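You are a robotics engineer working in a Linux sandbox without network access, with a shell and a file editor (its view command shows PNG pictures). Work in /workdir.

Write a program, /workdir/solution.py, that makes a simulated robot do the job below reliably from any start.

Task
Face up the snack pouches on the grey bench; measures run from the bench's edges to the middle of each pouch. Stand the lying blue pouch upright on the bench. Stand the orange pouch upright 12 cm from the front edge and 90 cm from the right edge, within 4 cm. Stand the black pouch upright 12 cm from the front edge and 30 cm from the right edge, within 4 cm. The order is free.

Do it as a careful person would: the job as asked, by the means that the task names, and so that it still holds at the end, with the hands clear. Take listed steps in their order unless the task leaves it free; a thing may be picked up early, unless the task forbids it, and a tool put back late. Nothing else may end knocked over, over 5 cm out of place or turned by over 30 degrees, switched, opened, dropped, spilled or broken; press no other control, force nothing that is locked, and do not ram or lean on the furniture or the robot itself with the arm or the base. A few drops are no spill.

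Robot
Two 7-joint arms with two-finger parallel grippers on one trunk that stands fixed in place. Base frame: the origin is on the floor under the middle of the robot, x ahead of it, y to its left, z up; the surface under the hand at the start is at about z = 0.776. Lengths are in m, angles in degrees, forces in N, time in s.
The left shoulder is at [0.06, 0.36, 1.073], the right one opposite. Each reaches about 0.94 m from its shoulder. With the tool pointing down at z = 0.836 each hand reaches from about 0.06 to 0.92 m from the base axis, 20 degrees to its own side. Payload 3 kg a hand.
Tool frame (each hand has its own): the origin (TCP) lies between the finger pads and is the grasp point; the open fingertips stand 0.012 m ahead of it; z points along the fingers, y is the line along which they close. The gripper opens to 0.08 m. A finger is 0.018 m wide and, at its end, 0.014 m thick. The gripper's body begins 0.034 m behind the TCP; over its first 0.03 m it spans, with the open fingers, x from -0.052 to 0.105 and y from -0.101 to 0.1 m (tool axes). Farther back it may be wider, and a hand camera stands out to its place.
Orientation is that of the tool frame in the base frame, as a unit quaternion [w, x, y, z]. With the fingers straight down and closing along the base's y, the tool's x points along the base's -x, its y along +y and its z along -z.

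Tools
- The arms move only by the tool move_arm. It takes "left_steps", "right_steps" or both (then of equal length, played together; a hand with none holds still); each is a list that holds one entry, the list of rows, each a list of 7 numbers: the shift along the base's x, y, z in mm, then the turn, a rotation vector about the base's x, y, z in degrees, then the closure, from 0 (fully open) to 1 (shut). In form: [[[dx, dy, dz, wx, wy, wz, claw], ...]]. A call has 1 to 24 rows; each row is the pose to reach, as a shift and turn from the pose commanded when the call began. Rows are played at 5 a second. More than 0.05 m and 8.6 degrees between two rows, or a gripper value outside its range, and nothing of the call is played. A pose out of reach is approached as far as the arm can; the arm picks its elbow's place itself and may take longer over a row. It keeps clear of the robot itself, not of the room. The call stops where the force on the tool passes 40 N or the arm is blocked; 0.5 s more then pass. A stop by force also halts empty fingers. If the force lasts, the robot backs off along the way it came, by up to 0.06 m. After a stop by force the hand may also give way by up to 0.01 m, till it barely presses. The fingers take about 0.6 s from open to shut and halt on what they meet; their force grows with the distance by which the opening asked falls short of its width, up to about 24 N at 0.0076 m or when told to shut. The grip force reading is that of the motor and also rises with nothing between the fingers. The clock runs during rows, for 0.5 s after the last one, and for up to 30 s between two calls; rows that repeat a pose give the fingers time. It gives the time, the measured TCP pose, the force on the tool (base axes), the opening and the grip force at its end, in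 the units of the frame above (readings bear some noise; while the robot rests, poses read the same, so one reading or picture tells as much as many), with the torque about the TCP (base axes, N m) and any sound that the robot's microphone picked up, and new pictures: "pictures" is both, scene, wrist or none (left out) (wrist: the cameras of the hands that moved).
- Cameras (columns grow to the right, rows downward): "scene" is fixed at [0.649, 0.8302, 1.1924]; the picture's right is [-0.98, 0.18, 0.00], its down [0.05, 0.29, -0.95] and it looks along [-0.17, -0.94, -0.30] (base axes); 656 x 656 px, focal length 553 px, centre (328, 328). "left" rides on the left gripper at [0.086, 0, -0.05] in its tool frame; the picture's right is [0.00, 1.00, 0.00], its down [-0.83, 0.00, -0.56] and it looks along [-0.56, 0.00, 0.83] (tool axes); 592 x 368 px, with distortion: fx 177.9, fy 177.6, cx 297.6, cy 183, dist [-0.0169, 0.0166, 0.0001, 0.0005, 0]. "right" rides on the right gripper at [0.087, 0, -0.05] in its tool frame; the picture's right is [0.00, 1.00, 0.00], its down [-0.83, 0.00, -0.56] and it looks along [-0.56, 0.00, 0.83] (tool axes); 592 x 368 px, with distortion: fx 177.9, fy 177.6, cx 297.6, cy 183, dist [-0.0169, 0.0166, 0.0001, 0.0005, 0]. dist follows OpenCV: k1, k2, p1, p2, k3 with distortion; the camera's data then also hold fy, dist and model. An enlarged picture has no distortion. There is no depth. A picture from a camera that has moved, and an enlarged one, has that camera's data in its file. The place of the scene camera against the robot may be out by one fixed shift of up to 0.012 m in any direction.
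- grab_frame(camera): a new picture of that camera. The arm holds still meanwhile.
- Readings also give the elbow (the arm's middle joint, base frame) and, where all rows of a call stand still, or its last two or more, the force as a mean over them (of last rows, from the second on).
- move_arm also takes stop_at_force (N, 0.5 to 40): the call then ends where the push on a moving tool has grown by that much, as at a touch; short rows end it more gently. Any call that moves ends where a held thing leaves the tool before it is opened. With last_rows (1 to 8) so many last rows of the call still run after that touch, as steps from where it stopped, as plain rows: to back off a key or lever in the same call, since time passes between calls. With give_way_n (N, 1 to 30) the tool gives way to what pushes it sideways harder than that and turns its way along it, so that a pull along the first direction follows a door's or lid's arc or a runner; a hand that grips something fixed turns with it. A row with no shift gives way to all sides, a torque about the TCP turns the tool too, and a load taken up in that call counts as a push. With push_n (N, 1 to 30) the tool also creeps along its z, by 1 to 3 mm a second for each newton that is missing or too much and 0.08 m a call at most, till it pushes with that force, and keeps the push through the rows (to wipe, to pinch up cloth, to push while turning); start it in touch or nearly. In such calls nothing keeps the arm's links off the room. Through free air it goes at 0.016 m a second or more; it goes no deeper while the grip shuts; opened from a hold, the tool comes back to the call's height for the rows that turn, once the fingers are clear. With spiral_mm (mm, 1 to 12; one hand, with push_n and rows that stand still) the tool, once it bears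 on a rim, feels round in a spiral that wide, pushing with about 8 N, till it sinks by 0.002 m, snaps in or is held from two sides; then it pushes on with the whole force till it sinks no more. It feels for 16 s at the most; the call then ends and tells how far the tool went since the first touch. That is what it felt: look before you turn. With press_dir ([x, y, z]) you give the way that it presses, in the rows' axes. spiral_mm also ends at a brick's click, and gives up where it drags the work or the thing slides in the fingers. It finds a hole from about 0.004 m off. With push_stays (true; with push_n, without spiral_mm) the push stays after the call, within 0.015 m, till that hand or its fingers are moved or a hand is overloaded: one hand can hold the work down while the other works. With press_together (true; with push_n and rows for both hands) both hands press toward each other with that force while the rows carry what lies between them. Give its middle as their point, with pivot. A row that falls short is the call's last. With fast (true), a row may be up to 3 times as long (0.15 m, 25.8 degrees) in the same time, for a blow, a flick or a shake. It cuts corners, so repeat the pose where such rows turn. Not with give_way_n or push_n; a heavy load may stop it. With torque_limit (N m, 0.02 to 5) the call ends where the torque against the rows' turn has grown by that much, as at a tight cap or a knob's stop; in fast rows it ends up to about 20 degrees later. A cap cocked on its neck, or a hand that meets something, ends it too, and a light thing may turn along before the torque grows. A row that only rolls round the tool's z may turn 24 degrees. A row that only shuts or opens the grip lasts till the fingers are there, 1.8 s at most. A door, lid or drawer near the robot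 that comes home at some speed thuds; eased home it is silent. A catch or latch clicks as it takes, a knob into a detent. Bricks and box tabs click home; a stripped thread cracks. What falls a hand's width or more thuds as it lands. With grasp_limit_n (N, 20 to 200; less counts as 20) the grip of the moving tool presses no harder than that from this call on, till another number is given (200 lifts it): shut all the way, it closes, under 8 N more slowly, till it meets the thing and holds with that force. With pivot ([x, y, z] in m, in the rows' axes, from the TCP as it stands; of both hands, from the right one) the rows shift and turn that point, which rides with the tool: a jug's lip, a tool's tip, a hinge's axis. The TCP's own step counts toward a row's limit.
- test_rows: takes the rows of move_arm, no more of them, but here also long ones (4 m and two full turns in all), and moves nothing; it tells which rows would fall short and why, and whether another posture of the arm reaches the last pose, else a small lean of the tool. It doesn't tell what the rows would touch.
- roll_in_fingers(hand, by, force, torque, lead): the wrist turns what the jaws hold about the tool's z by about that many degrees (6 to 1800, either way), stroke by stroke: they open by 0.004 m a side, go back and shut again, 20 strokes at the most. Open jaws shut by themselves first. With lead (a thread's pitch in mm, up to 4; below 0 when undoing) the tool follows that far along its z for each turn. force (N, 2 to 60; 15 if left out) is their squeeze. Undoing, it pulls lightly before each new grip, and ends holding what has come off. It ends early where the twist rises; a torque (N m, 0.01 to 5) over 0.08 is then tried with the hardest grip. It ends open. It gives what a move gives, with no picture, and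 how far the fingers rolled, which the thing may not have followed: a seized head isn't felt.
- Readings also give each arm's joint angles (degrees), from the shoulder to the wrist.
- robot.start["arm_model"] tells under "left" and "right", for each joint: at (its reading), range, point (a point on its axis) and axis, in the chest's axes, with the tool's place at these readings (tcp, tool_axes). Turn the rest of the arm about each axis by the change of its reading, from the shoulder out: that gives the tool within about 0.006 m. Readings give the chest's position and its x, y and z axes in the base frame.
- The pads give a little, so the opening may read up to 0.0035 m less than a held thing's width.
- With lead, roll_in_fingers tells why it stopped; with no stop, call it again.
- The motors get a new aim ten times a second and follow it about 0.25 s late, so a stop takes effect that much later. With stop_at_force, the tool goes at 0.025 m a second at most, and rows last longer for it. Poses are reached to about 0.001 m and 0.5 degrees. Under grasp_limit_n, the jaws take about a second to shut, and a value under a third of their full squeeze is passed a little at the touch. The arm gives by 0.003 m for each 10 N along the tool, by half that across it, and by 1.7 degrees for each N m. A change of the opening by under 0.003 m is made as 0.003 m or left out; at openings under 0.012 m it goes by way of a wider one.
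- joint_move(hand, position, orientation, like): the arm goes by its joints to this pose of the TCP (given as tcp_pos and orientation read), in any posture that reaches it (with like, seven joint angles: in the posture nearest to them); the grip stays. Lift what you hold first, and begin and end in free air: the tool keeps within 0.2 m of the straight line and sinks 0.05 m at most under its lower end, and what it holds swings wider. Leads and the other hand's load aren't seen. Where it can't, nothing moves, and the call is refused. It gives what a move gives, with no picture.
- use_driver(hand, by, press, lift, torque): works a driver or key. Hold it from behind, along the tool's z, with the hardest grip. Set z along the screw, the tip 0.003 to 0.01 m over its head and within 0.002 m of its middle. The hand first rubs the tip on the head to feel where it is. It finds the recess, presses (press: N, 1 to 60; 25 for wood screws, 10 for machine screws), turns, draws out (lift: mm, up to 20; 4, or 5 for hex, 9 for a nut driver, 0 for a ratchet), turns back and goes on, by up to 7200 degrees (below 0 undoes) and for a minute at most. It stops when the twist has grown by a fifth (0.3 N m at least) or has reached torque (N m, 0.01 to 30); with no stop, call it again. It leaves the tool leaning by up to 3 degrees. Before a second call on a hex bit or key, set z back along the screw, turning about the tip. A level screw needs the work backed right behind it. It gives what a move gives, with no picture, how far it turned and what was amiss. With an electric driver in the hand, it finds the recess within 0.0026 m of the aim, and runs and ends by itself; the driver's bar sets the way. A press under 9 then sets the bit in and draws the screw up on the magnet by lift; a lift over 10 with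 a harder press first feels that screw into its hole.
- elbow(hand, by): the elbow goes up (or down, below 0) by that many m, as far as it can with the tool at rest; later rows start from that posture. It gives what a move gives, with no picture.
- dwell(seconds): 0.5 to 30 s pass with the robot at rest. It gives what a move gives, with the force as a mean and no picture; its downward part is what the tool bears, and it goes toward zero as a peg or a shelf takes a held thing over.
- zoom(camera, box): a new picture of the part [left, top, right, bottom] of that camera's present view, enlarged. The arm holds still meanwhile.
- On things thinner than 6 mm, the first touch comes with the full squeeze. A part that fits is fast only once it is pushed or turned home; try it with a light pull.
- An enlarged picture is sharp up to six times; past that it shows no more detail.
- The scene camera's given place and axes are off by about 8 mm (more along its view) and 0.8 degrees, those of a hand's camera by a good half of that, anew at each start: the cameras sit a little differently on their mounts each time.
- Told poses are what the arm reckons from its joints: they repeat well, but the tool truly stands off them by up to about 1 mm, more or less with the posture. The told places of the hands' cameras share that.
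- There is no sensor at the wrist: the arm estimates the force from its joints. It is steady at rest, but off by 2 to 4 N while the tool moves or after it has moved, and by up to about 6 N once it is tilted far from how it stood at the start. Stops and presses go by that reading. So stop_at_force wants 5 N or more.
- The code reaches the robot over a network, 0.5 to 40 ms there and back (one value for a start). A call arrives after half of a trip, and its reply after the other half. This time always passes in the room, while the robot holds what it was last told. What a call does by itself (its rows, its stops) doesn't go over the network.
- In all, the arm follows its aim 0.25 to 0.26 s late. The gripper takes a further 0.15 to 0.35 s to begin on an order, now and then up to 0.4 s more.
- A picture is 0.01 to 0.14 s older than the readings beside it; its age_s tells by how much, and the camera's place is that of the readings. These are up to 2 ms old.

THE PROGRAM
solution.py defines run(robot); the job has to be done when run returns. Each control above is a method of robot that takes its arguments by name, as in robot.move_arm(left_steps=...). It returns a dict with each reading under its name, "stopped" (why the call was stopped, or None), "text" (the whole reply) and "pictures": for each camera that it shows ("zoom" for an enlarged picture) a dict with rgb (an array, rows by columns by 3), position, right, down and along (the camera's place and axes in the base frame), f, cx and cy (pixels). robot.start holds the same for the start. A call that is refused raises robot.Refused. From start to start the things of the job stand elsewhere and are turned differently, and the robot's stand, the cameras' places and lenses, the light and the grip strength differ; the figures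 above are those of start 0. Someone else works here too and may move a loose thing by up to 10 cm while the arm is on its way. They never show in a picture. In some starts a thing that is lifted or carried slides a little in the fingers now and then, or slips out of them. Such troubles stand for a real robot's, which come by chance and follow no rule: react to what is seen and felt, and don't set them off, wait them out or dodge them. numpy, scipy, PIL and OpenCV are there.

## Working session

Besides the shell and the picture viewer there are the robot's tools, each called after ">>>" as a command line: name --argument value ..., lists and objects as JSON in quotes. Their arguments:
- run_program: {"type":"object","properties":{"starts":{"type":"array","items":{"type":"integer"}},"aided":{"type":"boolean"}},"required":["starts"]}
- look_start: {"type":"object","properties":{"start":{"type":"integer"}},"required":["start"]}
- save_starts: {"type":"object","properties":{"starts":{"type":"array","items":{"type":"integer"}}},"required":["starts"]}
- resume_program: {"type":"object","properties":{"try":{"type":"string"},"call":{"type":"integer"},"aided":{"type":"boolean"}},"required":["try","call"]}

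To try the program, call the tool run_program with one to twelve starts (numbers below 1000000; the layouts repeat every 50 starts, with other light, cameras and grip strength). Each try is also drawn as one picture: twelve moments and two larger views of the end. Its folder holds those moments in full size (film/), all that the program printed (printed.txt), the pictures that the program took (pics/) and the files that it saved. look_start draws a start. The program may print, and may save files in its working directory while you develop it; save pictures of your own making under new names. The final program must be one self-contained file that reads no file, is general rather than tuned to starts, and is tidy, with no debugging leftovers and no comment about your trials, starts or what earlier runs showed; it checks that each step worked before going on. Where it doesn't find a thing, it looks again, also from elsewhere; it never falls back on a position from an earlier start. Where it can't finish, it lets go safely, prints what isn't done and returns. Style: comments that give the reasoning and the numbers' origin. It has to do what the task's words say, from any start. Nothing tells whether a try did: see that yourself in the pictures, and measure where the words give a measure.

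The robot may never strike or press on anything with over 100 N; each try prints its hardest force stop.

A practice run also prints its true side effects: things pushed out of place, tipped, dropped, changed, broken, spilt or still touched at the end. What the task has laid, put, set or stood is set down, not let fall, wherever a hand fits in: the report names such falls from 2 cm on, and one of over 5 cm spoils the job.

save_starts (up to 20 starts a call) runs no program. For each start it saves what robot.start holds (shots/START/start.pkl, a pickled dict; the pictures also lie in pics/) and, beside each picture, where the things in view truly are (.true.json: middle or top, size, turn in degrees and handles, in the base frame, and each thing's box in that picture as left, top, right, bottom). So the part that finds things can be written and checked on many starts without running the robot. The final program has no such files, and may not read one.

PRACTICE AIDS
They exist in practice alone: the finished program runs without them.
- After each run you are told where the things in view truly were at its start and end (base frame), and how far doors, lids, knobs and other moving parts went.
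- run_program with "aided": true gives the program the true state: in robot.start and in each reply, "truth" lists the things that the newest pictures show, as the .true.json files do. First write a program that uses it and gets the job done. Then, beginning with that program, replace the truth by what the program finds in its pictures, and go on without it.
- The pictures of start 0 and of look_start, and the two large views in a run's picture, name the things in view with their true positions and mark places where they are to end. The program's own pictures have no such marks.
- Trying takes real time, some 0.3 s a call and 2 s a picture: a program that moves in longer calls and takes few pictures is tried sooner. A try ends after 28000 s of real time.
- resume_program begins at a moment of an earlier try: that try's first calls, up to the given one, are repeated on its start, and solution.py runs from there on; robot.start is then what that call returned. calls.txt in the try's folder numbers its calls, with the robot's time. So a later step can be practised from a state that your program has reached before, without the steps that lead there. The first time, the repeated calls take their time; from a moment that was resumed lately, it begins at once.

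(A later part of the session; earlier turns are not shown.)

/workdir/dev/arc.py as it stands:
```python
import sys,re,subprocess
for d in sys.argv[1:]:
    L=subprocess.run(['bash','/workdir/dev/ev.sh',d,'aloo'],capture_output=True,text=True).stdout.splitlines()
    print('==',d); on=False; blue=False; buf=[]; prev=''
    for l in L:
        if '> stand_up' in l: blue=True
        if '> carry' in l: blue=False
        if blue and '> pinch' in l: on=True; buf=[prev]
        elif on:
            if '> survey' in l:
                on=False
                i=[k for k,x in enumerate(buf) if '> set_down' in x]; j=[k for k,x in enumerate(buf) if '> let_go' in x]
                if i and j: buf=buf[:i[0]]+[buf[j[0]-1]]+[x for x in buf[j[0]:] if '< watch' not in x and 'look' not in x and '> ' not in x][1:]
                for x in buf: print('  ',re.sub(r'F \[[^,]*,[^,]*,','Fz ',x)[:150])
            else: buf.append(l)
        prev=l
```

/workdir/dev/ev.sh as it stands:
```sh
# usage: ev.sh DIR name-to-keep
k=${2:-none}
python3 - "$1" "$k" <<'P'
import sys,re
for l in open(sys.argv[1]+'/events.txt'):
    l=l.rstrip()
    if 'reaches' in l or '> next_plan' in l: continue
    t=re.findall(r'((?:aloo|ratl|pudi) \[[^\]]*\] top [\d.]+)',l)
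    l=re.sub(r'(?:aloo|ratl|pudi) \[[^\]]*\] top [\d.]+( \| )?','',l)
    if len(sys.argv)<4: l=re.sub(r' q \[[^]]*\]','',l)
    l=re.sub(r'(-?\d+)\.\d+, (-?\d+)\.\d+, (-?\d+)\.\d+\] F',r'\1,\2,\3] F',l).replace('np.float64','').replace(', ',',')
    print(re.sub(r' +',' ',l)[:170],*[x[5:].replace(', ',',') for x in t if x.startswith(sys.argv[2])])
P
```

View /workdir/dev/v.png

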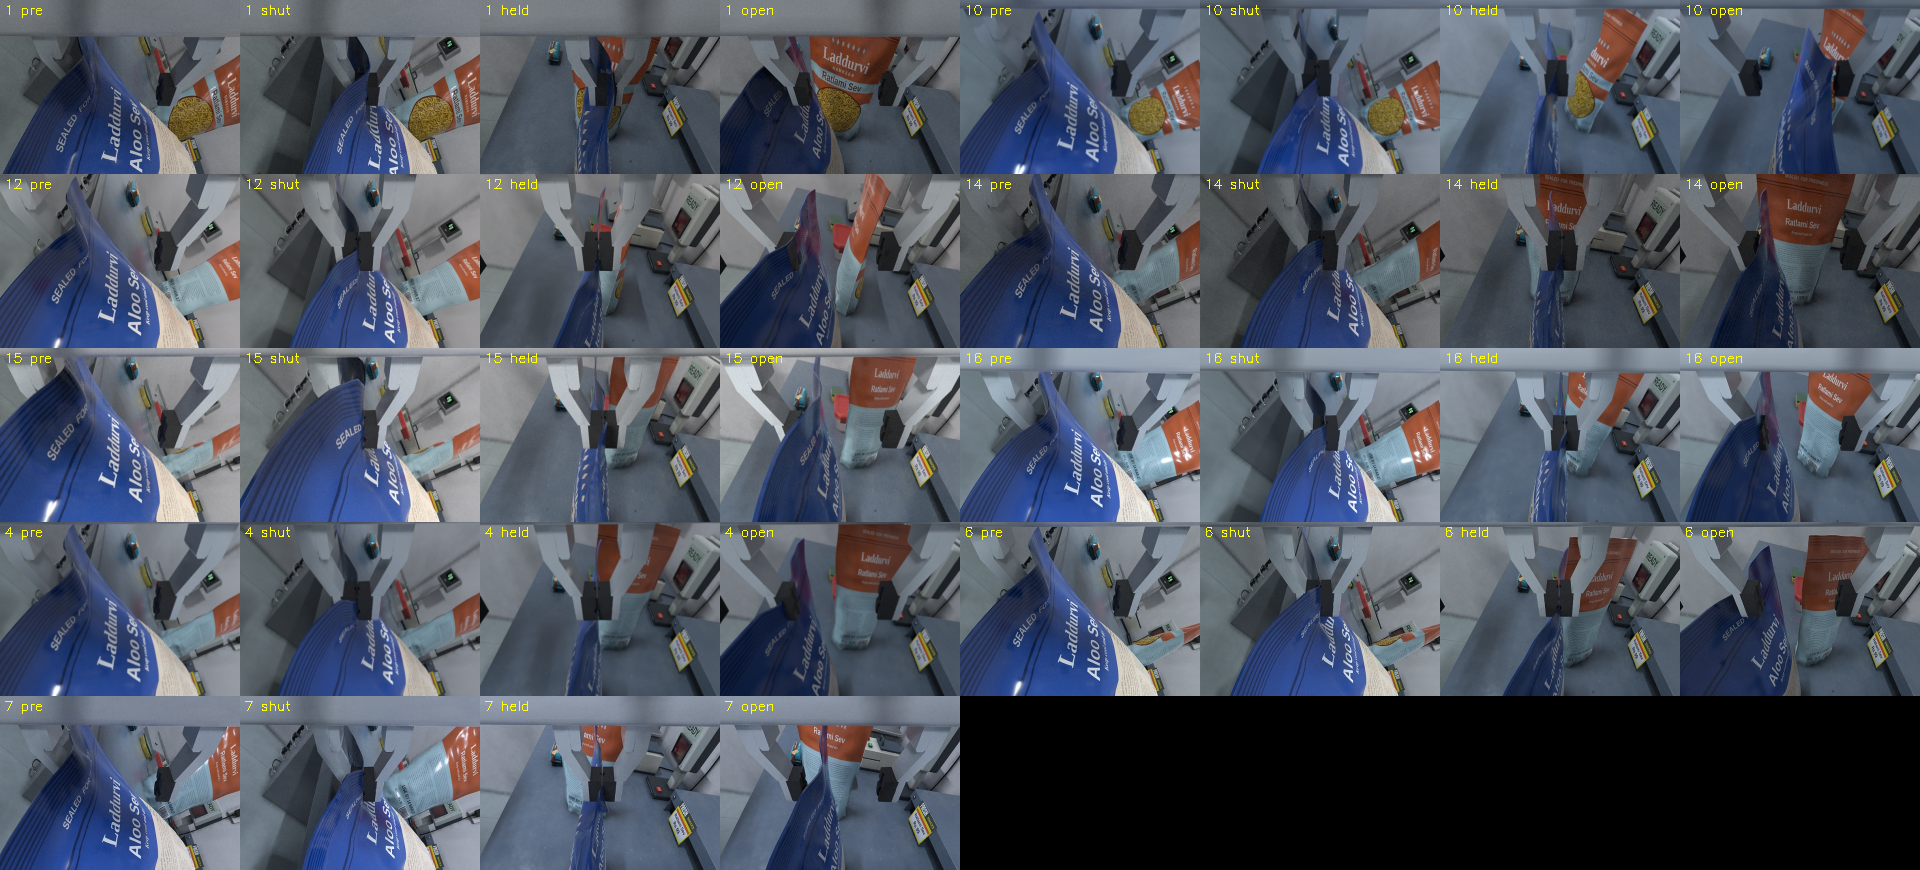

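```bash
cd /workdir; sed -i "s/if '> survey' in l:/if '> survey' in l or l is L[-1]:/; s/                on=False/                on=False; buf.append(l)/" dev/arc.py; python3 dev/arc.py runs/020_start{1,4,6,7,10,12,14,15,16} | sed 's/\] w/ w/; s/  */ /g' | cut -c1-110; for s in 1 6 12 14 10; do grep -A5 "stopped in row" runs/020_start$s/events.txt | grep " r \[" | head -3 | sed 's/aloo.*//; s/stopped.*//' | awk '{$1=$1};1' | sed 's/q \[\([-0-9]*, \)\{7\}/M [/'; done
```

```text
== runs/020_start1
 40.9 r [0.444,0.045,0.826,85,-54,0] Fz -2.7 w 0.0562 0.9 [0.541,0.032,0.805] top 0.848
 42.3 r [0.444,0.044,0.826,85,-54,0] Fz -1.4 w 0.0012 32.6 [0.554,0.027,0.81] top 0.848
 46.5 r [0.718,0.024,1.033,85,-10,-0] Fz -0.7 w 0.0005 33.4 [0.718,0.017,0.916] top 1.069
 47.9 r [0.719,0.024,1.081,85,-9,0] Fz -7.2 w 0.0002 34.1 [0.719,0.021,0.949] top 1.104
 53.1 r [0.718,0.023,1.047,85,-10,0] Fz -1.1 w 0.0 26.2 [0.722,0.016,0.92] top 1.073
 55.6 r [0.719,0.023,1.046,85,-10,0] Fz -0.3 w 0.06 0.1 [0.699,0.035,0.914] top 1.051
 57.9 r [0.719,0.022,1.092,85,-10,0] Fz -3.0 w 0.06 0.0 [0.718,0.033,0.916] top 1.057
 60.0 r [0.719,0.023,1.092,85,-10,0] Fz -3.0 w 0.06 0.1 [0.719,0.033,0.916] top 1.057
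== runs/020_start4
 40.7 r [0.334,0.059,0.825,88,-55,-0] Fz 0.2 w 0.0562 0.9 [0.439,0.062,0.804] top 0.848
 41.8 r [0.335,0.058,0.826,88,-55,-0] Fz 1.3 w 0.0015 32.8 [0.451,0.063,0.809] top 0.848
 46.0 r [0.61,0.052,1.034,88,-10,0] Fz 3.0 w 0.0018 32.9 [0.619,0.058,0.915] top 1.065
 47.4 r [0.612,0.051,1.081,88,-9,0] Fz -2.7 w 0.0016 32.9 [0.612,0.051,0.935] top 1.087
 51.2 r [0.613,0.051,1.056,88,-9,0] Fz 0.4 w 0.0016 33.3 [0.611,0.051,0.918] top 1.066
 53.6 r [0.613,0.051,1.055,88,-9,0] Fz 1.4 w 0.06 0.1 [0.597,0.056,0.916] top 1.056
 55.7 r [0.613,0.051,1.101,88,-9,0] Fz 1.0 w 0.06 0.1 [0.6,0.056,0.916] top 1.057
 57.7 r [0.613,0.05,1.1,88,-9,0] Fz 0.9 w 0.06 0.0 [0.599,0.056,0.916] top 1.057
== runs/020_start6
 38.3 r [0.385,0.031,0.826,89,-54,-0] Fz 3.9 w 0.0562 0.4 [0.489,0.03,0.804] top 0.848
 39.6 r [0.385,0.03,0.826,90,-54,0] Fz 3.8 w 0.0019 25.6 [0.5,0.031,0.81] top 0.848
 43.8 r [0.662,0.032,1.034,90,-10,-0] Fz 2.9 w 0.0017 26.5 [0.667,0.03,0.915] top 1.062
 45.1 r [0.661,0.03,1.081,89,-9,-0] Fz -3.9 w 0.0017 25.4 [0.661,0.029,0.933] top 1.087
 48.0 r [0.661,0.03,1.061,90,-10,-0] Fz -0.3 w 0.0012 25.4 [0.662,0.032,0.919] top 1.069
 50.7 r [0.661,0.03,1.06,89,-10,-0] Fz 1.9 w 0.06 0.1 [0.645,0.042,0.915] top 1.054
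 52.9 r [0.66,0.03,1.107,89,-10,-0] Fz 3.2 w 0.06 0.1 [0.652,0.041,0.916] top 1.057
 54.9 r [0.66,0.03,1.106,89,-10,-0] Fz 3.1 w 0.06 0.0 [0.652,0.041,0.916] top 1.057
== runs/020_start7
 49.2 r [0.443,0.071,0.826,87,-55,0] Fz -0.6 w 0.0562 0.7 [0.545,0.07,0.805] top 0.848
 50.5 r [0.442,0.071,0.826,87,-55,0] Fz 0.0 w 0.0016 33.9 [0.555,0.071,0.811] top 0.848
 54.7 r [0.718,0.057,1.034,87,-10,-0] Fz 2.7 w 0.0016 34.5 [0.723,0.065,0.915] top 1.064
 56.0 r [0.718,0.056,1.081,86,-9,0] Fz -5.7 w 0.0014 33.5 [0.72,0.045,0.937] top 1.087
 61.1 r [0.718,0.056,1.046,87,-9,0] Fz 0.8 w 0.0011 33.6 [0.718,0.054,0.916] top 1.063
 64.2 r [0.718,0.056,1.046,87,-9,0] Fz 0.3 w 0.0604 0.0 [0.713,0.052,0.917] top 1.058
 66.4 r [0.718,0.056,1.09,87,-9,0] Fz -0.7 w 0.0604 0.1 [0.71,0.052,0.916] top 1.057
 68.4 r [0.718,0.056,1.09,87,-9,0] Fz -0.5 w 0.0604 0.0 [0.71,0.052,0.916] top 1.057
== runs/020_start10
 44.9 r [0.379,0.088,0.826,90,-55,0] Fz -1.0 w 0.0562 0.3 [0.488,0.087,0.803] top 0.848
 46.5 r [0.379,0.088,0.827,89,-55,-0] Fz -0.8 w 0.0015 31.3 [0.5,0.087,0.808] top 0.848
 50.7 r [0.656,0.088,1.034,90,-10,-0] Fz 2.5 w 0.0 24.1 [0.663,0.092,0.915] top 1.059
 52.0 r [0.656,0.087,1.08,90,-9,-0] Fz -4.7 w 0.0 27.8 [0.651,0.088,0.933] top 1.086
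 55.6 r [0.656,0.087,1.056,90,-9,-0] Fz 0.7 w 0.0 23.4 [0.651,0.091,0.918] top 1.063
 57.9 r [0.656,0.087,1.054,90,-9,-0] Fz -0.2 w 0.0599 0.0 [0.661,0.091,0.919] top 1.065
 60.0 r [0.656,0.086,1.1,89,-9,-0] Fz -4.5 w 0.0599 0.0 [0.682,0.09,0.946] top 1.11
 63.3 r [0.681,0.09,1.026,90,-9,-0] Fz 1.2 w 0.0599 0.1 [0.666,0.082,0.916] top 1.057
 65.9 r [0.681,0.089,1.099,90,-9,-0] Fz 0.8 w 0.0599 0.0 [0.668,0.082,0.916] top 1.057
 67.9 r [0.681,0.089,1.1,90,-9,-0] Fz 1.0 w 0.0599 0.1 [0.668,0.082,0.916] top 1.057
== runs/020_start12
 37.4 r [0.338,0.084,0.826,88,-55,-0] Fz -1.8 w 0.0562 0.4 [0.444,0.086,0.804] top 0.848
 38.7 r [0.338,0.084,0.825,88,-55,-0] Fz -0.5 w 0.0015 40.8 [0.457,0.085,0.809] top 0.848
 42.9 r [0.614,0.078,1.034,88,-10,0] Fz 2.7 w 0.0015 41.4 [0.622,0.084,0.915] top 1.063
 44.2 r [0.614,0.076,1.08,88,-9,0] Fz -5.0 w 0.0015 41.3 [0.611,0.077,0.93] top 1.086
 47.8 r [0.614,0.076,1.055,88,-9,0] Fz 0.6 w 0.0015 40.6 [0.613,0.074,0.917] top 1.068
 50.3 r [0.614,0.076,1.055,88,-9,0] Fz 0.8 w 0.0599 0.0 [0.602,0.084,0.916] top 1.056
 52.3 r [0.614,0.076,1.1,88,-9,0] Fz -1.9 w 0.0599 0.1 [0.604,0.083,0.916] top 1.057
 54.4 r [0.614,0.076,1.1,88,-9,0] Fz -1.9 w 0.0599 0.0 [0.604,0.083,0.916] top 1.057
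== runs/020_start14
 47.3 r [0.376,0.009,0.827,88,-55,0] Fz -1.6 w 0.0563 0.5 [0.48,0.014,0.804] top 0.848
 49.1 r [0.377,0.009,0.826,88,-55,0] Fz -1.2 w 0.0015 30.0 [0.491,0.013,0.81] top 0.847
 53.3 r [0.652,0.002,1.034,88,-10,-0] Fz 1.3 w 0.0015 28.4 [0.656,0.013,0.915] top 1.064
 54.8 r [0.653,0.002,1.08,88,-9,0] Fz -4.6 w 0.0015 29.9 [0.652,0.004,0.931] top 1.086
 58.5 r [0.653,0.002,1.056,88,-9,0] Fz -1.0 w 0.001 30.8 [0.652,0.004,0.918] top 1.062
 61.0 r [0.653,0.002,1.055,88,-9,0] Fz -1.1 w 0.0597 0.0 [0.642,0.003,0.916] top 1.056
 63.1 r [0.652,0.002,1.1,88,-9,0] Fz -1.1 w 0.0597 0.1 [0.643,0.003,0.916] top 1.056
 65.2 r [0.652,0.002,1.1,88,-9,0] Fz -0.7 w 0.0597 0.1 [0.642,0.003,0.916] top 1.056
== runs/020_start15
 40.2 r [0.39,0.027,0.826,88,-55,-0] Fz -0.3 w 0.0562 0.9 [0.485,0.03,0.806] top 0.848
 41.6 r [0.39,0.027,0.825,88,-55,-0] Fz 0.2 w 0.0013 28.3 [0.493,0.028,0.812] top 0.847
 45.7 r [0.665,0.021,1.034,88,-10,-0] Fz -1.3 w 0.0016 29.6 [0.659,0.027,0.92] top 1.069
 47.1 r [0.666,0.02,1.081,88,-9,-0] Fz -3.8 w 0.0013 28.1 [0.665,0.022,0.956] top 1.101
 53.0 r [0.666,0.019,1.041,88,-9,0] Fz 1.7 w 0.0011 27.9 [0.668,0.024,0.917] top 1.062
 55.8 r [0.666,0.019,1.041,89,-9,0] Fz 2.3 w 0.0597 0.1 [0.659,0.025,0.916] top 1.058
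 57.9 r [0.666,0.019,1.088,88,-9,0] Fz 0.6 w 0.0597 0.2 [0.658,0.025,0.916] top 1.057
 59.9 r [0.666,0.019,1.087,89,-9,0] Fz 0.5 w 0.0597 0.0 [0.658,0.025,0.916] top 1.057
== runs/020_start16
 40.6 r [0.432,0.034,0.826,91,-55,0] Fz -1.9 w 0.0562 0.7 [0.536,0.039,0.804] top 0.848
 42.0 r [0.432,0.034,0.826,91,-55,0] Fz -0.9 w 0.0017 25.9 [0.548,0.038,0.81] top 0.847
 46.2 r [0.709,0.04,1.033,91,-9,-0] Fz -0.4 w 0.0015 25.4 [0.715,0.043,0.916] top 1.062
 47.6 r [0.71,0.041,1.082,91,-9,-0] Fz -5.4 w 0.0016 25.8 [0.708,0.044,0.937] top 1.088
 52.7 r [0.71,0.041,1.046,91,-9,-0] Fz 0.8 w 0.0018 26.3 [0.709,0.045,0.918] top 1.066
 55.2 r [0.71,0.041,1.045,91,-9,-0] Fz -1.6 w 0.0603 0.0 [0.692,0.049,0.916] top 1.056
 57.5 r [0.71,0.041,1.091,91,-9,-0] Fz -1.0 w 0.0603 0.2 [0.693,0.049,0.916] top 1.057
 59.5 r [0.71,0.041,1.092,91,-9,-0] Fz -0.8 w 0.0603 0.1 [0.693,0.049,0.916] top 1.057
27.7 r [0.69, 0.032, 0.853, 88.457, -8.263, -0.436] F [-0.6, -0.8, 1.1] w 0.056 0.2 M [-0.09, -0.33, -0.01]
29.0 r [0.69, 0.032, 0.851, 88.619, -8.19, 0.145] F [2.3, 1.0, 5.6] w 0.0562 0.1 M [-0.21, -0.11, 0.02]
32.0 r [0.576, 0.035, 0.849, 89.756, -8.269, -0.018] F [7.6, -0.5, 9.5] w 0.0563 1.4 M [-0.05, -0.05, -0.09]
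25.4 r [0.638, 0.03, 0.853, 88.537, -8.433, -0.27] F [-1.3, -1.0, 6.6] w 0.0559 0.0 M [0.33, -0.11, -0.11]
26.8 r [0.638, 0.03, 0.85, 88.619, -8.109, 0.064] F [-0.8, -1.5, 11.2] w 0.0559 0.0 M [0.26, 0.0, -0.11]
29.7 r [0.522, 0.031, 0.849, 89.756, -8.269, -0.18] F [6.3, -0.6, 11.9] w 0.0564 0.8 M [0.12, -0.08, -0.11]
24.5 r [0.587, 0.074, 0.852, 88.295, -8.345, -0.367] F [-0.8, -1.0, 3.2] w 0.0559 0.1 M [0.06, 0.12, -0.03]
25.8 r [0.585, 0.074, 0.85, 88.537, -8.196, 0.139] F [1.8, -1.0, 7.0] w 0.0559 0.0 M [0.0, 0.07, -0.03]
28.7 r [0.475, 0.08, 0.848, 89.756, -8.188, -0.098] F [7.0, -1.9, 8.2] w 0.0562 0.7 M [0.15, 0.18, -0.06]
25.8 r [0.638, -0.029, 0.853, 88.457, -7.945, -0.107] F [-0.7, 0.2, 2.5] w 0.0559 0.1 M [0.15, -0.41, -0.08]
27.2 r [0.638, -0.028, 0.85, 88.375, -8.278, 0.207] F [-0.6, -0.3, 7.6] w 0.0559 0.1 M [0.2, -0.2, -0.04]
30.4 r [0.519, 0.008, 0.848, 89.837, -8.518, 0.069] F [4.1, -1.4, 8.0] w 0.0563 1.2 M [0.18, -0.42, -0.08]
25.7 r [0.629, 0.084, 0.851, 90.081, -8.512, 0.087] F [-1.6, -0.4, 3.4] w 0.0559 0.1 M [-0.03, -0.2, -0.08]
27.8 r [0.543, 0.051, 0.92, 88.457, -7.38, -0.018] F [-0.1, 0.5, 1.8] w 0.0559 0.1 M [0.17, 0.12, -0.1]
32.0 r [0.631, 0.078, 0.852, 88.375, -8.358, 0.125] F [0.3, 0.4, 4.2] w 0.0562 0.5 M [0.05, 0.0, -0.02]
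```

```bash
cd /workdir && cat dev/main.py
```

```text
"""Face up three snack pouches on a bench, with two arms and their wrist cameras.

Both hands look down on the bench. Its edges are fitted as straight colour steps, the pouches by
matching a model of their shape and print. A standing pouch is pinched by its top seal, carried just
above the bench, turned to face the front and lowered until the bench takes its weight. A lying one
offers nothing to pinch, so it is slid until its seal overhangs the front edge, taken there and swung
up about its foot. After every such move the bench is looked at anew, and what is amiss is done again.

Lengths are in m, angles in degrees, forces in N; x is ahead of the robot, y to its left.
"""
import itertools
from dataclasses import dataclass, replace
from functools import lru_cache, partial

import cv2
import numpy as np
from scipy.ndimage import gaussian_filter
from scipy.spatial import cKDTree
from scipy.spatial.transform import Rotation

# ---------------------------------------------------------------- the job

BENCH_Z = 0.776
# Colour: (from the front edge, from the right edge, accepted error). The task allows 4 cm, of which
# 1.5 cm are left to the cameras. Blue may stand anywhere that keeps it out of the others' way.
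PLACES = {"orange": (.12, .90, .025), "blue": (.25, .60, .09), "black": (.12, .30, .025)}
ROUNDS = 14

# ---------------------------------------------------------------- the pouches

# Outline of the product: half its width and half its thickness at these heights above its foot.
HEIGHT = .283
LEVELS = [0, .02, .05, .08, .12, .175, .223, .26, HEIGHT]
HALF_WIDTH = [.065, .076, .074, .074, .077, .085, .090, .0925, .0925]
HALF_THICKNESS = [.036, .037, .038, .038, .034, .026, .014, .002, .001]
STANDING, FACE_DOWN, FACE_UP = "standing", "face down", "face up"

# Printed colours as (mean, spread) of log brightness, log red/green and log blue/green, all taken
# relative to the grey bench, which cancels a camera's exposure and colour cast.
BEIGE = ((.50, .16, -.21), (.25, .035, .04))
PALE_BLUE = ((.27, -.07, -.07), (.18, .03, .03))
YELLOW = ((-.02, .30, -.90), (.22, .06, .20))
# The zones of the print: top, back and front stripe, round window, lower front.
PRINTS = {
    "blue": (((-.05, -.27, .42), (.28, .12, .13)), BEIGE, YELLOW, BEIGE),
    "orange": (((-.05, .66, -.43), (.22, .14, .11)), PALE_BLUE, YELLOW, PALE_BLUE),
    "black": (((-.60, .07, -.06), (.38, .035, .04)), BEIGE,
              ((-.62, -.18, -.78), (.22, .08, .22)), ((-.82, .16, -.20), (.20, .10, .12))),
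}
GOOD_FIT = .3  # a fit runs from -1 (background only) to 1; lettering and gloss cost about half

# Where the hands look from: x, a common shift along y, z, and the lean that brings the whole bench
# into view below the fingers. The steep view shows the bench's front edge without the face under
# it; the oblique ones show more of a standing pouch's print.
STEEP = (.40, 0, 1.33, 8)
OBLIQUE = ((.30, 0, 1.32, 16), (.30, -.1, 1.28, 20), (.30, .1, 1.28, 20))

# ---------------------------------------------------------------- the handling

PINCH_DEPTH = .031  # below the top edge: a shallower pinch creeps off, a deeper one crumples the film
PINCH_Z = BENCH_Z + HEIGHT - PINCH_DEPTH
CARRY_Z = PINCH_Z + .054  # a hanging pouch stretches and creeps in the fingers, by up to 5 cm in all
HOVER_Z = BENCH_Z + HEIGHT + .03  # the fingertips, 12 mm ahead of the tool point, clear the seal
BELLY_Z = BENCH_Z + 2 * max(HALF_THICKNESS)
BELLY = .04  # a lying pouch is heaviest this far footward of its middle
BELLY_LEAN = 8  # its slope there; leaning by as much, both fingers bear on it
BELLY_DENT = .005  # beyond the first touch, for some 8 N: twice what the pads need to outgrip the bench
OVERHANG = PINCH_DEPTH + .025  # leaves room for the lower finger to pass the bench's edge
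EDGE_LEAN = 55  # from the vertical; flatter, the wrist would come too near the trunk
SCOOP = .05
WEIGHT_STEP = 2.3  # a good half of a pouch's 4 N


def wrap(angle):
    return (angle + 180) % 360 - 180


def heading(angle):
    return np.array([np.cos(np.radians(angle)), np.sin(np.radians(angle))])


def about_z(angle):
    return Rotation.from_euler("z", angle, degrees=True)


class Setback(Exception):
    """A step did not work out, so the bench has to be looked at anew."""


class Hooked(Exception):
    """The film will not come off a finger; moving away would carry the pouch off and drop it."""


# ---------------------------------------------------------------- seeing


def skin(level, across, side, state, bend):
    """Points of the film; across runs from -1 to 1, side is 1 on the front and -1 on the back."""
    half_thickness = np.interp(level, LEVELS, HALF_THICKNESS)
    depth = side * half_thickness * (1 - across ** 2) ** .8  # a lens-shaped section
    width = across * np.interp(level, LEVELS, HALF_WIDTH)
    if state == STANDING:
        # The empty upper half keeps a bend from being handled; bend is how far the seal stands forward.
        return np.stack([depth + bend * np.maximum(2 * level / HEIGHT - 1, 0) ** 2, width, level], -1)
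    # A lying pouch sags, so that its underside follows the bench.
    return np.stack([level - HEIGHT / 2, width, half_thickness + .004 + (depth if state == FACE_UP else -depth)], -1)


@lru_cache(None)
def patches(state, rows, bend=0):
    """The film cut into patches: their middles, outward normals as long as their areas, print zones."""
    columns = rows // 2
    level, across, side = (v.ravel() for v in np.meshgrid(
        (np.arange(rows) + .5) * HEIGHT / rows, (np.arange(columns) + .5) * 2 / columns - 1, [1, -1]))
    up, over = HEIGHT / rows / 2, .999 / columns
    film = partial(skin, state=state, bend=bend)
    points = film(level, across, side)
    normals = np.cross(film(level + up, across, side) - film(level - up, across, side),
                       film(level, across + over, side) - film(level, across - over, side))
    normals *= np.sign((normals * (points - film(level, across, 0))).sum(1))[:, None]
    window = np.hypot(across * np.interp(level, LEVELS, HALF_WIDTH), level - .085) < .06
    zone = np.select([level > .175, (side < 0) | (level > .15), window, level > .122], [0, 1, 2, 0], 3)
    return points.astype(np.float32), normals.astype(np.float32), zone


@dataclass
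class Pouch:
    colour: str
    state: str
    xy: np.ndarray  # its middle
    yaw: float  # where its front faces if it stands, where its top points if it lies
    bend: float = 0.
    fit: float = 0.
    score: float = 0.

    def along(self, distance):
        return self.xy + distance * heading(self.yaw)

    def points(self):
        return about_z(self.yaw).apply(patches(self.state, 14)[0]) + [*self.xy, BENCH_Z]


class View:
    """A wrist camera's picture, turned into evidence for and against each printed colour."""

    def __init__(self, picture, arm):
        self.picture = picture
        self.position = np.array(picture["position"], np.float32)
        self.axes = np.array([picture["right"], picture["down"], picture["along"]], np.float32)
        light = np.log(cv2.GaussianBlur(picture["rgb"].astype(np.float32), (0, 0), 1.) + 6)
        rays = self.rays()
        self.free = self.past_fingers(rays, arm)

        # A camera's first picture shows the whole bench and little of the pouches. It serves all
        # later ones as the standard of grey and of what colours the background has.
        first = arm.first_view or self
        if first is self:
            ground = self.position + rays * (BENCH_Z - self.position[2]) / np.minimum(rays[..., 2:], -1e-3)
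            within_reach = (abs(ground[..., 0] - .7) < .2) & (abs(ground[..., 1]) < .45)
            self.grey = np.median(light[within_reach & (self.free > 0)], 0)
        red, green, blue = np.moveaxis(light - first.grey, -1, 0)
        self.colours = np.dstack([(red + green + blue) / 3, red - green, blue - green])
        cell, bins = np.array([.1, .025, .025]), np.array([51, 101, 101])
        index = np.clip(np.round(self.colours / cell).astype(int) + bins // 2, 0, bins - 1)
        index = np.ravel_multi_index(np.moveaxis(index, -1, 0), bins)
        if first is self:
            counts = np.bincount(index[self.free > 0], minlength=bins.prod()).reshape(bins)
            self.histogram = gaussian_filter(counts / counts.sum() / cell.prod(), .8).ravel()
        self.background = first.histogram[index] + .05
        self.maps = {}

    def rays(self):
        p = self.picture
        lens = np.array([[p["f"], 0, p["cx"]], [0, p["fy"], p["cy"]], [0, 0, 1]])
        pixels = np.dstack(np.indices(p["rgb"].shape[:2], np.float32)[::-1])
        flat = cv2.undistortPoints(pixels.reshape(-1, 1, 2), lens, np.array(p["dist"], float))
        return np.dstack([flat.reshape(pixels.shape), np.ones(pixels.shape[:2])]) @ self.axes

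    def past_fingers(self, rays, arm):
        """1 where a ray passes the hand, whose black pads would pass for the black pouch, else 0."""
        eye, rays = arm.turn.inv().apply(self.position - arm.position), rays @ arm.turn.as_matrix()
        free = True
        for face in (-.012, .012):  # a finger is 18 mm wide; its links spread outward behind it
            hit = eye + rays * (face - eye[0]) / np.minimum(rays[..., :1], -1e-3)
            aside, behind = abs(hit[..., 1]) - arm.opening / 2, .02 - hit[..., 2]
            free = free & (behind < .045) & ~((behind > 0) & (aside > -.008) & (aside < .025 + behind))
        return free.astype(np.float32)

    def project(self, x, y, z):
        p = self.picture
        x, y, z = x - self.position[0], y - self.position[1], z - self.position[2]
        right, down, along = (a[0] * x + a[1] * y + a[2] * z for a in self.axes)
        u, v = (np.clip(w / np.maximum(along, 1e-3), -3, 3) for w in (right, down))
        square = u * u + v * v
        bend = 1 + square * (p["dist"][0] + p["dist"][1] * square)  # the other terms are under a pixel
        return (p["f"] * u * bend + p["cx"]).astype(np.float32), (p["fy"] * v * bend + p["cy"]).astype(np.float32)

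    def evidence(self, colour, zone):
        """For each pixel, from -1 to 1: the log odds that it shows this zone and not the background."""
        if (colour, zone) not in self.maps:
            mean, spread = PRINTS[colour][zone]
            log_density = (-.5 * (((self.colours - mean) / spread) ** 2).sum(-1)
                           - np.log((2 * np.pi) ** 1.5 * np.prod(spread)))
            odds = np.clip((log_density - np.log(self.background)) / 2, -1, 1)
            self.maps[colour, zone] = (odds * self.free).astype(np.float32)
        return self.maps[colour, zone]

    def edge(self, axis, span, stretch):
        """Where the bench ends toward low x (axis 0) or low y (axis 1), or None if it doesn't show."""
        across, along = np.arange(*span, .002), np.arange(*stretch, .005)
        strengths = []
        for slope in np.linspace(-.03, .03, 13):  # the camera may sit a little askew
            a, b = np.broadcast_arrays(across[:, None] + slope * (along - along.mean()), along)
            u, v = self.project(*((a, b) if axis == 0 else (b, a)), BENCH_Z)
            seen = cv2.remap(self.free, u, v, cv2.INTER_NEAREST)
            colours = cv2.remap(self.colours, u, v, cv2.INTER_LINEAR) / [.25, .04, .04]
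            # A step in colour over 16 mm, with the bench's grey on its inner side.
            step = np.tanh(np.linalg.norm(colours[8:] - colours[:-8], axis=-1) / 2)
            grey = np.linalg.norm(colours[8:], axis=-1) < 2.2
            strengths.append((step * grey * seen[8:] * seen[:-8]).mean(1))
        strength = max(strengths, key=np.max)
        if strength.max() < .45:
            return None
        peak = np.maximum(strength - .6 * strength.max(), 0) * (abs(np.arange(len(strength)) - strength.argmax()) < 6)
        return across[4:-4] @ peak / peak.sum()


def match(views, pouch, poses, rows):
    """For poses (x, y, yaw): the evidence summed over the solid angle that the pouch fills, and that angle."""
    points, normals, zones = patches(pouch.state, rows, pouch.bend)
    poses = np.asarray(poses, np.float32)
    cos, sin = np.cos(np.radians(poses[:, 2:])), np.sin(np.radians(poses[:, 2:]))
    scores, filled = np.zeros((4, len(poses))), np.zeros(len(poses))
    for zone in np.unique(zones):
        (px, py, pz), (nx, ny, nz) = points[zones == zone].T, normals[zones == zone].T
        area = np.sqrt(nx * nx + ny * ny + nz * nz)
        x, y, z = poses[:, :1] + cos * px - sin * py, poses[:, 1:2] + sin * px + cos * py, pz + BENCH_Z
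        for view in views:
            dx, dy, dz = view.position[0] - x, view.position[1] - y, view.position[2] - z
            square = dx * dx + dy * dy + dz * dz
            facing = np.maximum((cos * nx - sin * ny) * dx + (sin * nx + cos * ny) * dy + nz * dz, 0) / np.sqrt(square)
            # Film seen at a grazing angle mirrors its surroundings, so it counts for less.
            angle = facing / square * np.minimum(1.5 * facing / area, 1)
            u, v = view.project(x, y, z)
            scores[zone] += (angle * cv2.remap(view.evidence(pouch.colour, zone), u, v, cv2.INTER_LINEAR)).sum(1)
            filled += (angle * cv2.remap(view.free, u, v, cv2.INTER_NEAREST)).sum(1)
    # Blue and black have the same beige back, so it counts only along with the top or the window.
    scores[1] = np.minimum(scores[1], 4 * (np.maximum(scores[0], 0) + np.maximum(scores[2], 0)))
    return scores.sum(0), filled


def climb(views, pouch, step, rows):
    """Moves the pouch in steps of that size for as long as it matches better."""
    pose = np.array([*pouch.xy, pouch.yaw])
    moves = np.array(list(itertools.product((0, -step, step), repeat=3))) * [1, 1, np.degrees(1 / .08)]
    for _ in range(6):
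        scores, filled = match(views, pouch, pose + moves, rows)
        best = scores.argmax()
        pose = pose + moves[best]
        if best == 0:
            break
    return replace(pouch, xy=pose[:2], yaw=wrap(pose[2]), score=scores[best], fit=scores[best] / (filled[best] + .004))


def best_of(pouches):
    return max(pouches, key=lambda pouch: pouch.score)


def refine(views, pouch):
    pouch = climb(views, pouch, .012, 16)
    bends = (-.024, -.012, 0, .012, .024) if pouch.state == STANDING else (0,)
    pouch = best_of(climb(views, replace(pouch, bend=bend), .006, 24) for bend in bends)
    return climb(views, pouch, .002, 36)


def find(views, colour, low, high, states=(STANDING, FACE_DOWN, FACE_UP), least_fit=GOOD_FIT):
    """The pouch of that colour between the corners low and high, or None."""
    grid = np.array(list(itertools.product(np.arange(low[0], high[0], .035), np.arange(low[1], high[1], .035),
                                           range(0, 360, 30))))
    candidates = []
    for state in states:
        pouch = Pouch(colour, state, low, 0)
        scores, filled = np.hstack([match(views, pouch, part, 8) for part in np.array_split(grid, len(grid) // 500 + 1)])
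        scores += .6 * filled  # on so coarse a grid even the right pose half misses the pouch
< truncated lines 286-483 >
...rrors.
            fronts = left.edge(0, (.2, .65), (-.1, .5)), right.edge(0, (.2, .65), (-.42, .1))
            fronts = [x for x in fronts if x is not None]
            if fronts and np.ptp(fronts) < .03:
                front = np.mean(fronts)
                side = right.edge(1, (-.85, -.25), (front + .01, front + .3))
                if side is not None:
                    return np.array([front, side])
        return None

    def survey(self):
        """Finds the pouches with both cameras, from other places too if need be."""
        self.pouches = {}
        for lookout in (OBLIQUE[0], STEEP, *OBLIQUE[1:]):
            views = self.look_from(lookout)
            for colour in PLACES:
                # The arms' part of the bench; it leaves out the like pouches in the rack.
                if colour not in self.pouches and (pouch := find(views, colour, self.corner, self.corner + (.56, 1.2))):
                    self.pouches[colour] = pouch
            if len(self.pouches) == len(PLACES):
                return

    def room(self, way, moved):
        """The least gap that the hand on its way and the pouch at these places leave to other things."""
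        hand = np.vstack([orientation(pose).apply(HAND) + pose[:3] for pose in subdivide(way, .03, 20)])
        gap = hand[:, 1].min() - self.corner[1] + .02  # the rack begins 2 cm beyond the right edge
        others = [pouch.points() for pouch in self.pouches.values() if pouch.colour != moved[0].colour]
        if others:
            points = np.vstack([hand, *(pouch.points() for pouch in moved)])
            gap = min(gap, cKDTree(np.vstack(others)).query(points, distance_upper_bound=.05)[0].min())
        return gap

    @staticmethod
    def sweep(pouch, way):
        """The places that a pouch takes as it follows the hand along that way."""
        offset = np.array([*(pouch.xy - way[0][:2]), 0])
        return [replace(pouch, xy=pose[:2] + about_z(pose[3] - way[0][3]).apply(offset)[:2], yaw=pouch.yaw + pose[3] - way[0][3])
                for pose in [way[0], *subdivide(way, .03, 20)]]

    def carry_plans(self, pouch):
        goal = self.place(pouch.colour)
        routes = (([], 0), ([(goal[0], pouch.xy[1])], .5), ([(pouch.xy[0], goal[1])], .5))
        # Leaning the hand away from the robot extends its reach.
        for arm, lean, (bends, detour) in itertools.product(self.arms, (0, 8, 16, 24), routes):
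            for first, last in arm.yaws(pouch):
                pinch = hand_pose(pouch.along(.6 * pouch.bend), PINCH_Z, first, lean)
                # The lean across the seal only bends the film and is taken out again. The lean along
                # it is kept, or else the pouch would hang askew. The turn waits for the goal, where
                # the bench is known to be clear.
                carry = [np.array([*xy, CARRY_Z, yaw, 0, pinch[5]])
                         for xy, yaw in [*((bend, first) for bend in bends), (goal, first), (goal, last)]]
                way = [at_height(pinch, HOVER_Z), pinch, at_height(pinch, CARRY_Z), *carry]
                effort = abs(last - first) / 180 + lean / 8 + detour - 5 * arm.sign * (pouch.xy[1] + goal[1])
                yield Plan(arm, pouch, way, self.room(way, self.sweep(pouch, way[2:])), effort)

    @staticmethod
    def over_belly(pouch, z, yaw, ahead=-BELLY):
        return hand_pose(pouch.along(ahead), z, yaw, BELLY_LEAN, pouch.yaw + 180)

    @staticmethod
    def swing(pouch, yaw):
        """The hand's way from before an overhanging seal, under it, and up in an arc about the pouch's foot.

        The foot stays on the bench: should the seal slip, the pouch only falls back to where it lay.
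        The last pose lets the pouch hang free, which brings its foot straight under the seal. The
        hand keeps 10 degrees of lean there, for 5 cm more reach.
        """
        radius, inward = HEIGHT - PINCH_DEPTH, pouch.yaw + 180
        # The seal droops to the bench's level, and the slanting fingers would kink it there. So the
        # lower finger first scoops it up until it slopes like the pads; curving, it draws back 1 cm.
        way = [hand_pose(pouch.along(radius - HEIGHT / 2 + out), BENCH_Z + up, yaw, EDGE_LEAN, inward)
               for out, up in ((.045, .012), (0, .012), (-.012, SCOOP))]
        for angle in (*range(15, 81, 5), 84, 87, 89, 90):  # ending softly, so that the pouch doesn't rock
            cos, sin = heading(angle)
            offset = HALF_THICKNESS[0] * min(angle / 45, 1)  # the seal comes to stand over the middle of the foot
            way.append(hand_pose(pouch.along(radius * cos - offset * sin - HEIGHT / 2),
                                 BENCH_Z + .005 + radius * sin + offset * cos, yaw, min(EDGE_LEAN, 100 - angle), inward))
        return [*way, at_height(way[-1], CARRY_Z)]

    def slide_plans(self, pouch):
        for arm, aside in itertools.product(self.arms, (0, -.03, .03, -.06, .06)):
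            lane = self.place(pouch.colour)[1] + aside
            slid = replace(pouch, xy=np.array([self.corner[0] - OVERHANG + HEIGHT / 2, lane]), yaw=180)
            stood = replace(slid, state=STANDING, xy=slid.along(-HEIGHT / 2))
            for first, last in arm.yaws(pouch):
                slide = [self.over_belly(pouch, BELLY_Z, first), self.over_belly(slid, BELLY_Z, last)]
                way = [at_height(slide[0], HOVER_Z), *slide, *self.swing(slid, last)[::7]]
                # With its camera on the arm's own side, the wrist is in the middle of its range.
                effort = (abs(last - first) / 90 + 5 * abs(aside) + 2 * (last * arm.sign > 0)
                          - 5 * arm.sign * (pouch.xy[1] + lane - .3))
                yield Plan(arm, pouch, way, self.room(way, [*self.sweep(pouch, slide), stood]), effort)

    def best_plan(self, pouch):
        plans = self.carry_plans(pouch) if pouch.state == STANDING else self.slide_plans(pouch)
        for plan in sorted(plans, key=lambda plan: plan.cost)[:40]:
            if plan.arm.reaches([hand_pose(*plan.arm.gate, plan.way[0][3]), *plan.way]):
                return plan
        return None

    def next_plan(self):
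        """The first pouch that can be moved with room to spare, else the one with the most room."""
        plans = []
        for colour in PLACES:
            if colour in self.pouches and not self.done(colour) and (plan := self.best_plan(self.pouches[colour])):
                if plan.room > .02:
                    return plan
                plans.append(plan)
        return max(plans, key=lambda plan: plan.room, default=None)

    def idle(self, arm):
        return next(other for other in self.arms if other is not arm)

    def watch(self, arm, pouch):
        """The pouch under this hand, as the idle hand's camera sees it from the side."""
        return refine([self.idle(arm).look()], pouch)

    def confirm(self, arm, pouch):
        """Makes sure that a standing pouch is still where it was at the survey."""
        before, now = refine([self.views[self.idle(arm)]], pouch), self.watch(arm, pouch)
        if np.linalg.norm(now.xy - before.xy) > .02 or now.score < .4 * before.score:
            raise Setback(f"the {pouch.colour} pouch has been moved")

    @staticmethod
    def set_down(arm):
        """Lowers the pouch until the bench bears it. The force's error stays the same over like steps."""
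        pose, forces = arm.pose, []
        for z in np.arange(pose[2] - .005, PINCH_Z - .008, -.005):
            arm.move(at_height(pose, z))
            forces.append(arm.upward_force)
            if min(forces[-2:]) - min(forces) > WEIGHT_STEP:
                break

    def let_go(self, arm):
        """Opens and rises off the seal. Should the film stay hooked on a pad, the pouch rises too."""
        pose = arm.pose
        pouch, arm.load = replace(arm.load, xy=pose[:2], yaw=arm.load.yaw + pose[3]), None
        # A finger may take the seal along as it opens; by 3 cm it doesn't tip the pouch.
        arm.grip(.8)
        arm.grip(.25)
        pouch = self.watch(arm, pouch)
        outward = np.array([*heading(pouch.yaw), 0, 0, 0, 0])
        outward *= np.copysign(1, (pouch.along(pouch.bend) - pose[:2]) @ outward[:2])
        for pull in (.025, -.06, .035, -.08, 0):
            resting = arm.upward_force
            arm.move(at_height(arm.pose, max(pose[2] + .045, HOVER_Z)), step=.01)
            if pouch.fit > GOOD_FIT / 2:  # the hand's shadow weakens the fit
                if np.linalg.norm(self.watch(arm, pouch).xy - pouch.xy) < .02:
                    return
            elif resting - arm.upward_force < 1.5 * WEIGHT_STEP:
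                return
            # With the film slack, drawing the finger out of it, one way or the other, undoes the hook.
            slack = at_height(pose, PINCH_Z - .004)
            arm.move(at_height(arm.pose, slack[2]), slack + pull * outward, step=.01)
            pouch = self.watch(arm, pouch)
        raise Hooked(f"the {pouch.colour} pouch stands, but stays hooked on the {arm.side} hand")

    def carry(self, plan):
        arm, (hover, pinch, *way) = plan.arm, plan.way
        arm.closure = 0.
        arm.move(hand_pose(*arm.gate, hover[3]), hover + [-.04, 0, .03, 0, 0, 0], hover)
        self.confirm(arm, plan.pouch)
        if arm.touch(pinch, 8):
            raise Setback("the hand met something above the pouch")
        self.confirm(arm, plan.pouch)
        arm.pinch(plan.pouch.colour, plan.pouch.yaw)
        unloaded = arm.upward_force
        arm.glide(way[0])
        if unloaded - arm.upward_force < WEIGHT_STEP / 2:
            raise Setback("the pouch did not come up with the hand")
        for pose in way[1:]:
            arm.glide(pose)
        self.set_down(arm)
        self.let_go(arm)

    @staticmethod
    def find_lying(arm, pouch, least_fit):
        found = find([arm.look()], pouch.colour, pouch.xy - .12, pouch.xy + .13, [pouch.state], least_fit)
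        if found is None or abs(wrap(found.yaw - pouch.yaw)) > 60:
            raise Setback(f"the {pouch.colour} pouch is not where it lay")
        return found

    def slide_to_edge(self, plan):
        """Presses the lying pouch's belly with the open fingers and slides it until its seal overhangs."""
        arm, pouch = plan.arm, plan.pouch
        yaw, end = plan.way[0][3], plan.way[2]
        slid = replace(pouch, xy=end[:2] - (BELLY, 0), yaw=180)
        above, dent = BELLY_Z + .07, BELLY_DENT
        arm.closure = .3
        arm.move(hand_pose(*arm.gate, yaw), self.over_belly(pouch, HOVER_Z + .05, yaw, .06))
        for _ in range(7):
            # From close above the pouch's top end its overhang shows true.
            arm.move(at_height(arm.pose, max(arm.position[2], above)), self.over_belly(pouch, above, yaw, .06))
            seen = self.find_lying(arm, pouch, GOOD_FIT)
            yaw, pouch = yaw + wrap(seen.yaw - pouch.yaw), seen
            error = pouch.along(HEIGHT / 2) - slid.along(HEIGHT / 2)
            if -.02 < error[0] < .007 and abs(error[1]) < .04 and abs(end[3] - yaw) < 12:
                return pouch, yaw
            belly = self.over_belly(pouch, BELLY_Z, yaw)
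            if not arm.reaches([at_height(belly, above), belly]):
                raise Setback(f"the {pouch.colour} pouch lies beyond the {arm.side} hand's reach")
            arm.move(at_height(belly, above), at_height(belly, BELLY_Z + .025))
            touched = arm.touch(at_height(belly, BELLY_Z - .015), 6)
            # Had the pouch been moved meanwhile, the stroke could push it off the bench. So near, the fit is rough.
            seen = self.find_lying(arm, pouch, GOOD_FIT / 2)
            if not touched or np.linalg.norm(seen.xy - pouch.xy) > .035:
                yaw, pouch = yaw + wrap(seen.yaw - pouch.yaw), seen
                continue
            z = arm.position[2] - dent
            arm.move(at_height(belly, z))
            # The film shears by some 5 mm before the pouch follows.
            shear = .005 * (end - belly)[:2] / (np.linalg.norm((end - belly)[:2]) + 1e-6)
            arm.move(at_height(end, z) + [*shear, 0, 0, 0, 0], step=.01)
            yaw, pouch, dent = end[3], slid, min(dent + .001, BELLY_DENT + .003)
        raise Setback(f"the {pouch.colour} pouch would not slide to the edge")

    def stand_up(self, plan):
        arm = plan.arm
        pouch, yaw = self.slide_to_edge(plan)
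        before, under, pinch, *arc, hang = self.swing(pouch, yaw)
        arm.move(at_height(before, BELLY_Z + .07), before)
        if arm.touch(under, 10):
            raise Setback("the hand met something at the bench's edge")
        # Up first: the lower finger has to pass the bench's edge.
        arm.move(at_height(under, under[2] + .025), pinch, step=.01)
        try:
            arm.pinch(pouch.colour, pouch.yaw + (180 if pouch.state == FACE_UP else 0))
            arm.move(*arc)
        except Setback:
            if arm.holds:
                arm.move(*(pose for pose in reversed(arc) if pose[2] < arm.position[2]), pinch)
            arm.load = None
            raise
        arm.glide(hang)
        self.set_down(arm)
        self.let_go(arm)

    def recover(self, arm):
        """Sets down what the hand may still hold, and opens it."""
        try:
            if arm.holds:
                self.set_down(arm)
            if arm.load:
                self.let_go(arm)
        except Setback as setback:
            print(f"While letting go: {setback}")
        arm.load = None
        arm.grip(min(arm.closure, .25))

    def work(self):
        self.corner = self.find_corner()
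        if self.corner is None:
            print("The bench's edges were not found.")
            return
        self.survey()
        for _ in range(ROUNDS):
            plan = self.next_plan()
            if plan is None:
                return
            try:
                (self.carry if plan.pouch.state == STANDING else self.stand_up)(plan)
            except Setback as setback:
                print(f"Looking again: {setback}")
                self.recover(plan.arm)
            self.survey()

    def report(self):
        for colour in PLACES:
            pouch = self.pouches.get(colour)
            if pouch is None:
                print(f"Not done: the {colour} pouch was not found.")
            else:
                front, side = 100 * (pouch.xy - self.corner)
                print(f"{'Done' if self.done(colour) else 'Not done'}: the {colour} pouch is {pouch.state}, "
                      f"{front:.1f} cm from the front edge and {side:.1f} cm from the right edge.")


def run(robot):
    job = Job(robot)
    try:
        try:
            job.work()
        except robot.Refused as refusal:
            print(f"The robot refused a call: {refusal}")
            for arm in job.arms:
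                job.recover(arm)
                arm.withdraw(OBLIQUE[0])
    except Hooked as trouble:
        print(f"Stopped: {trouble}.")
    job.report()
```

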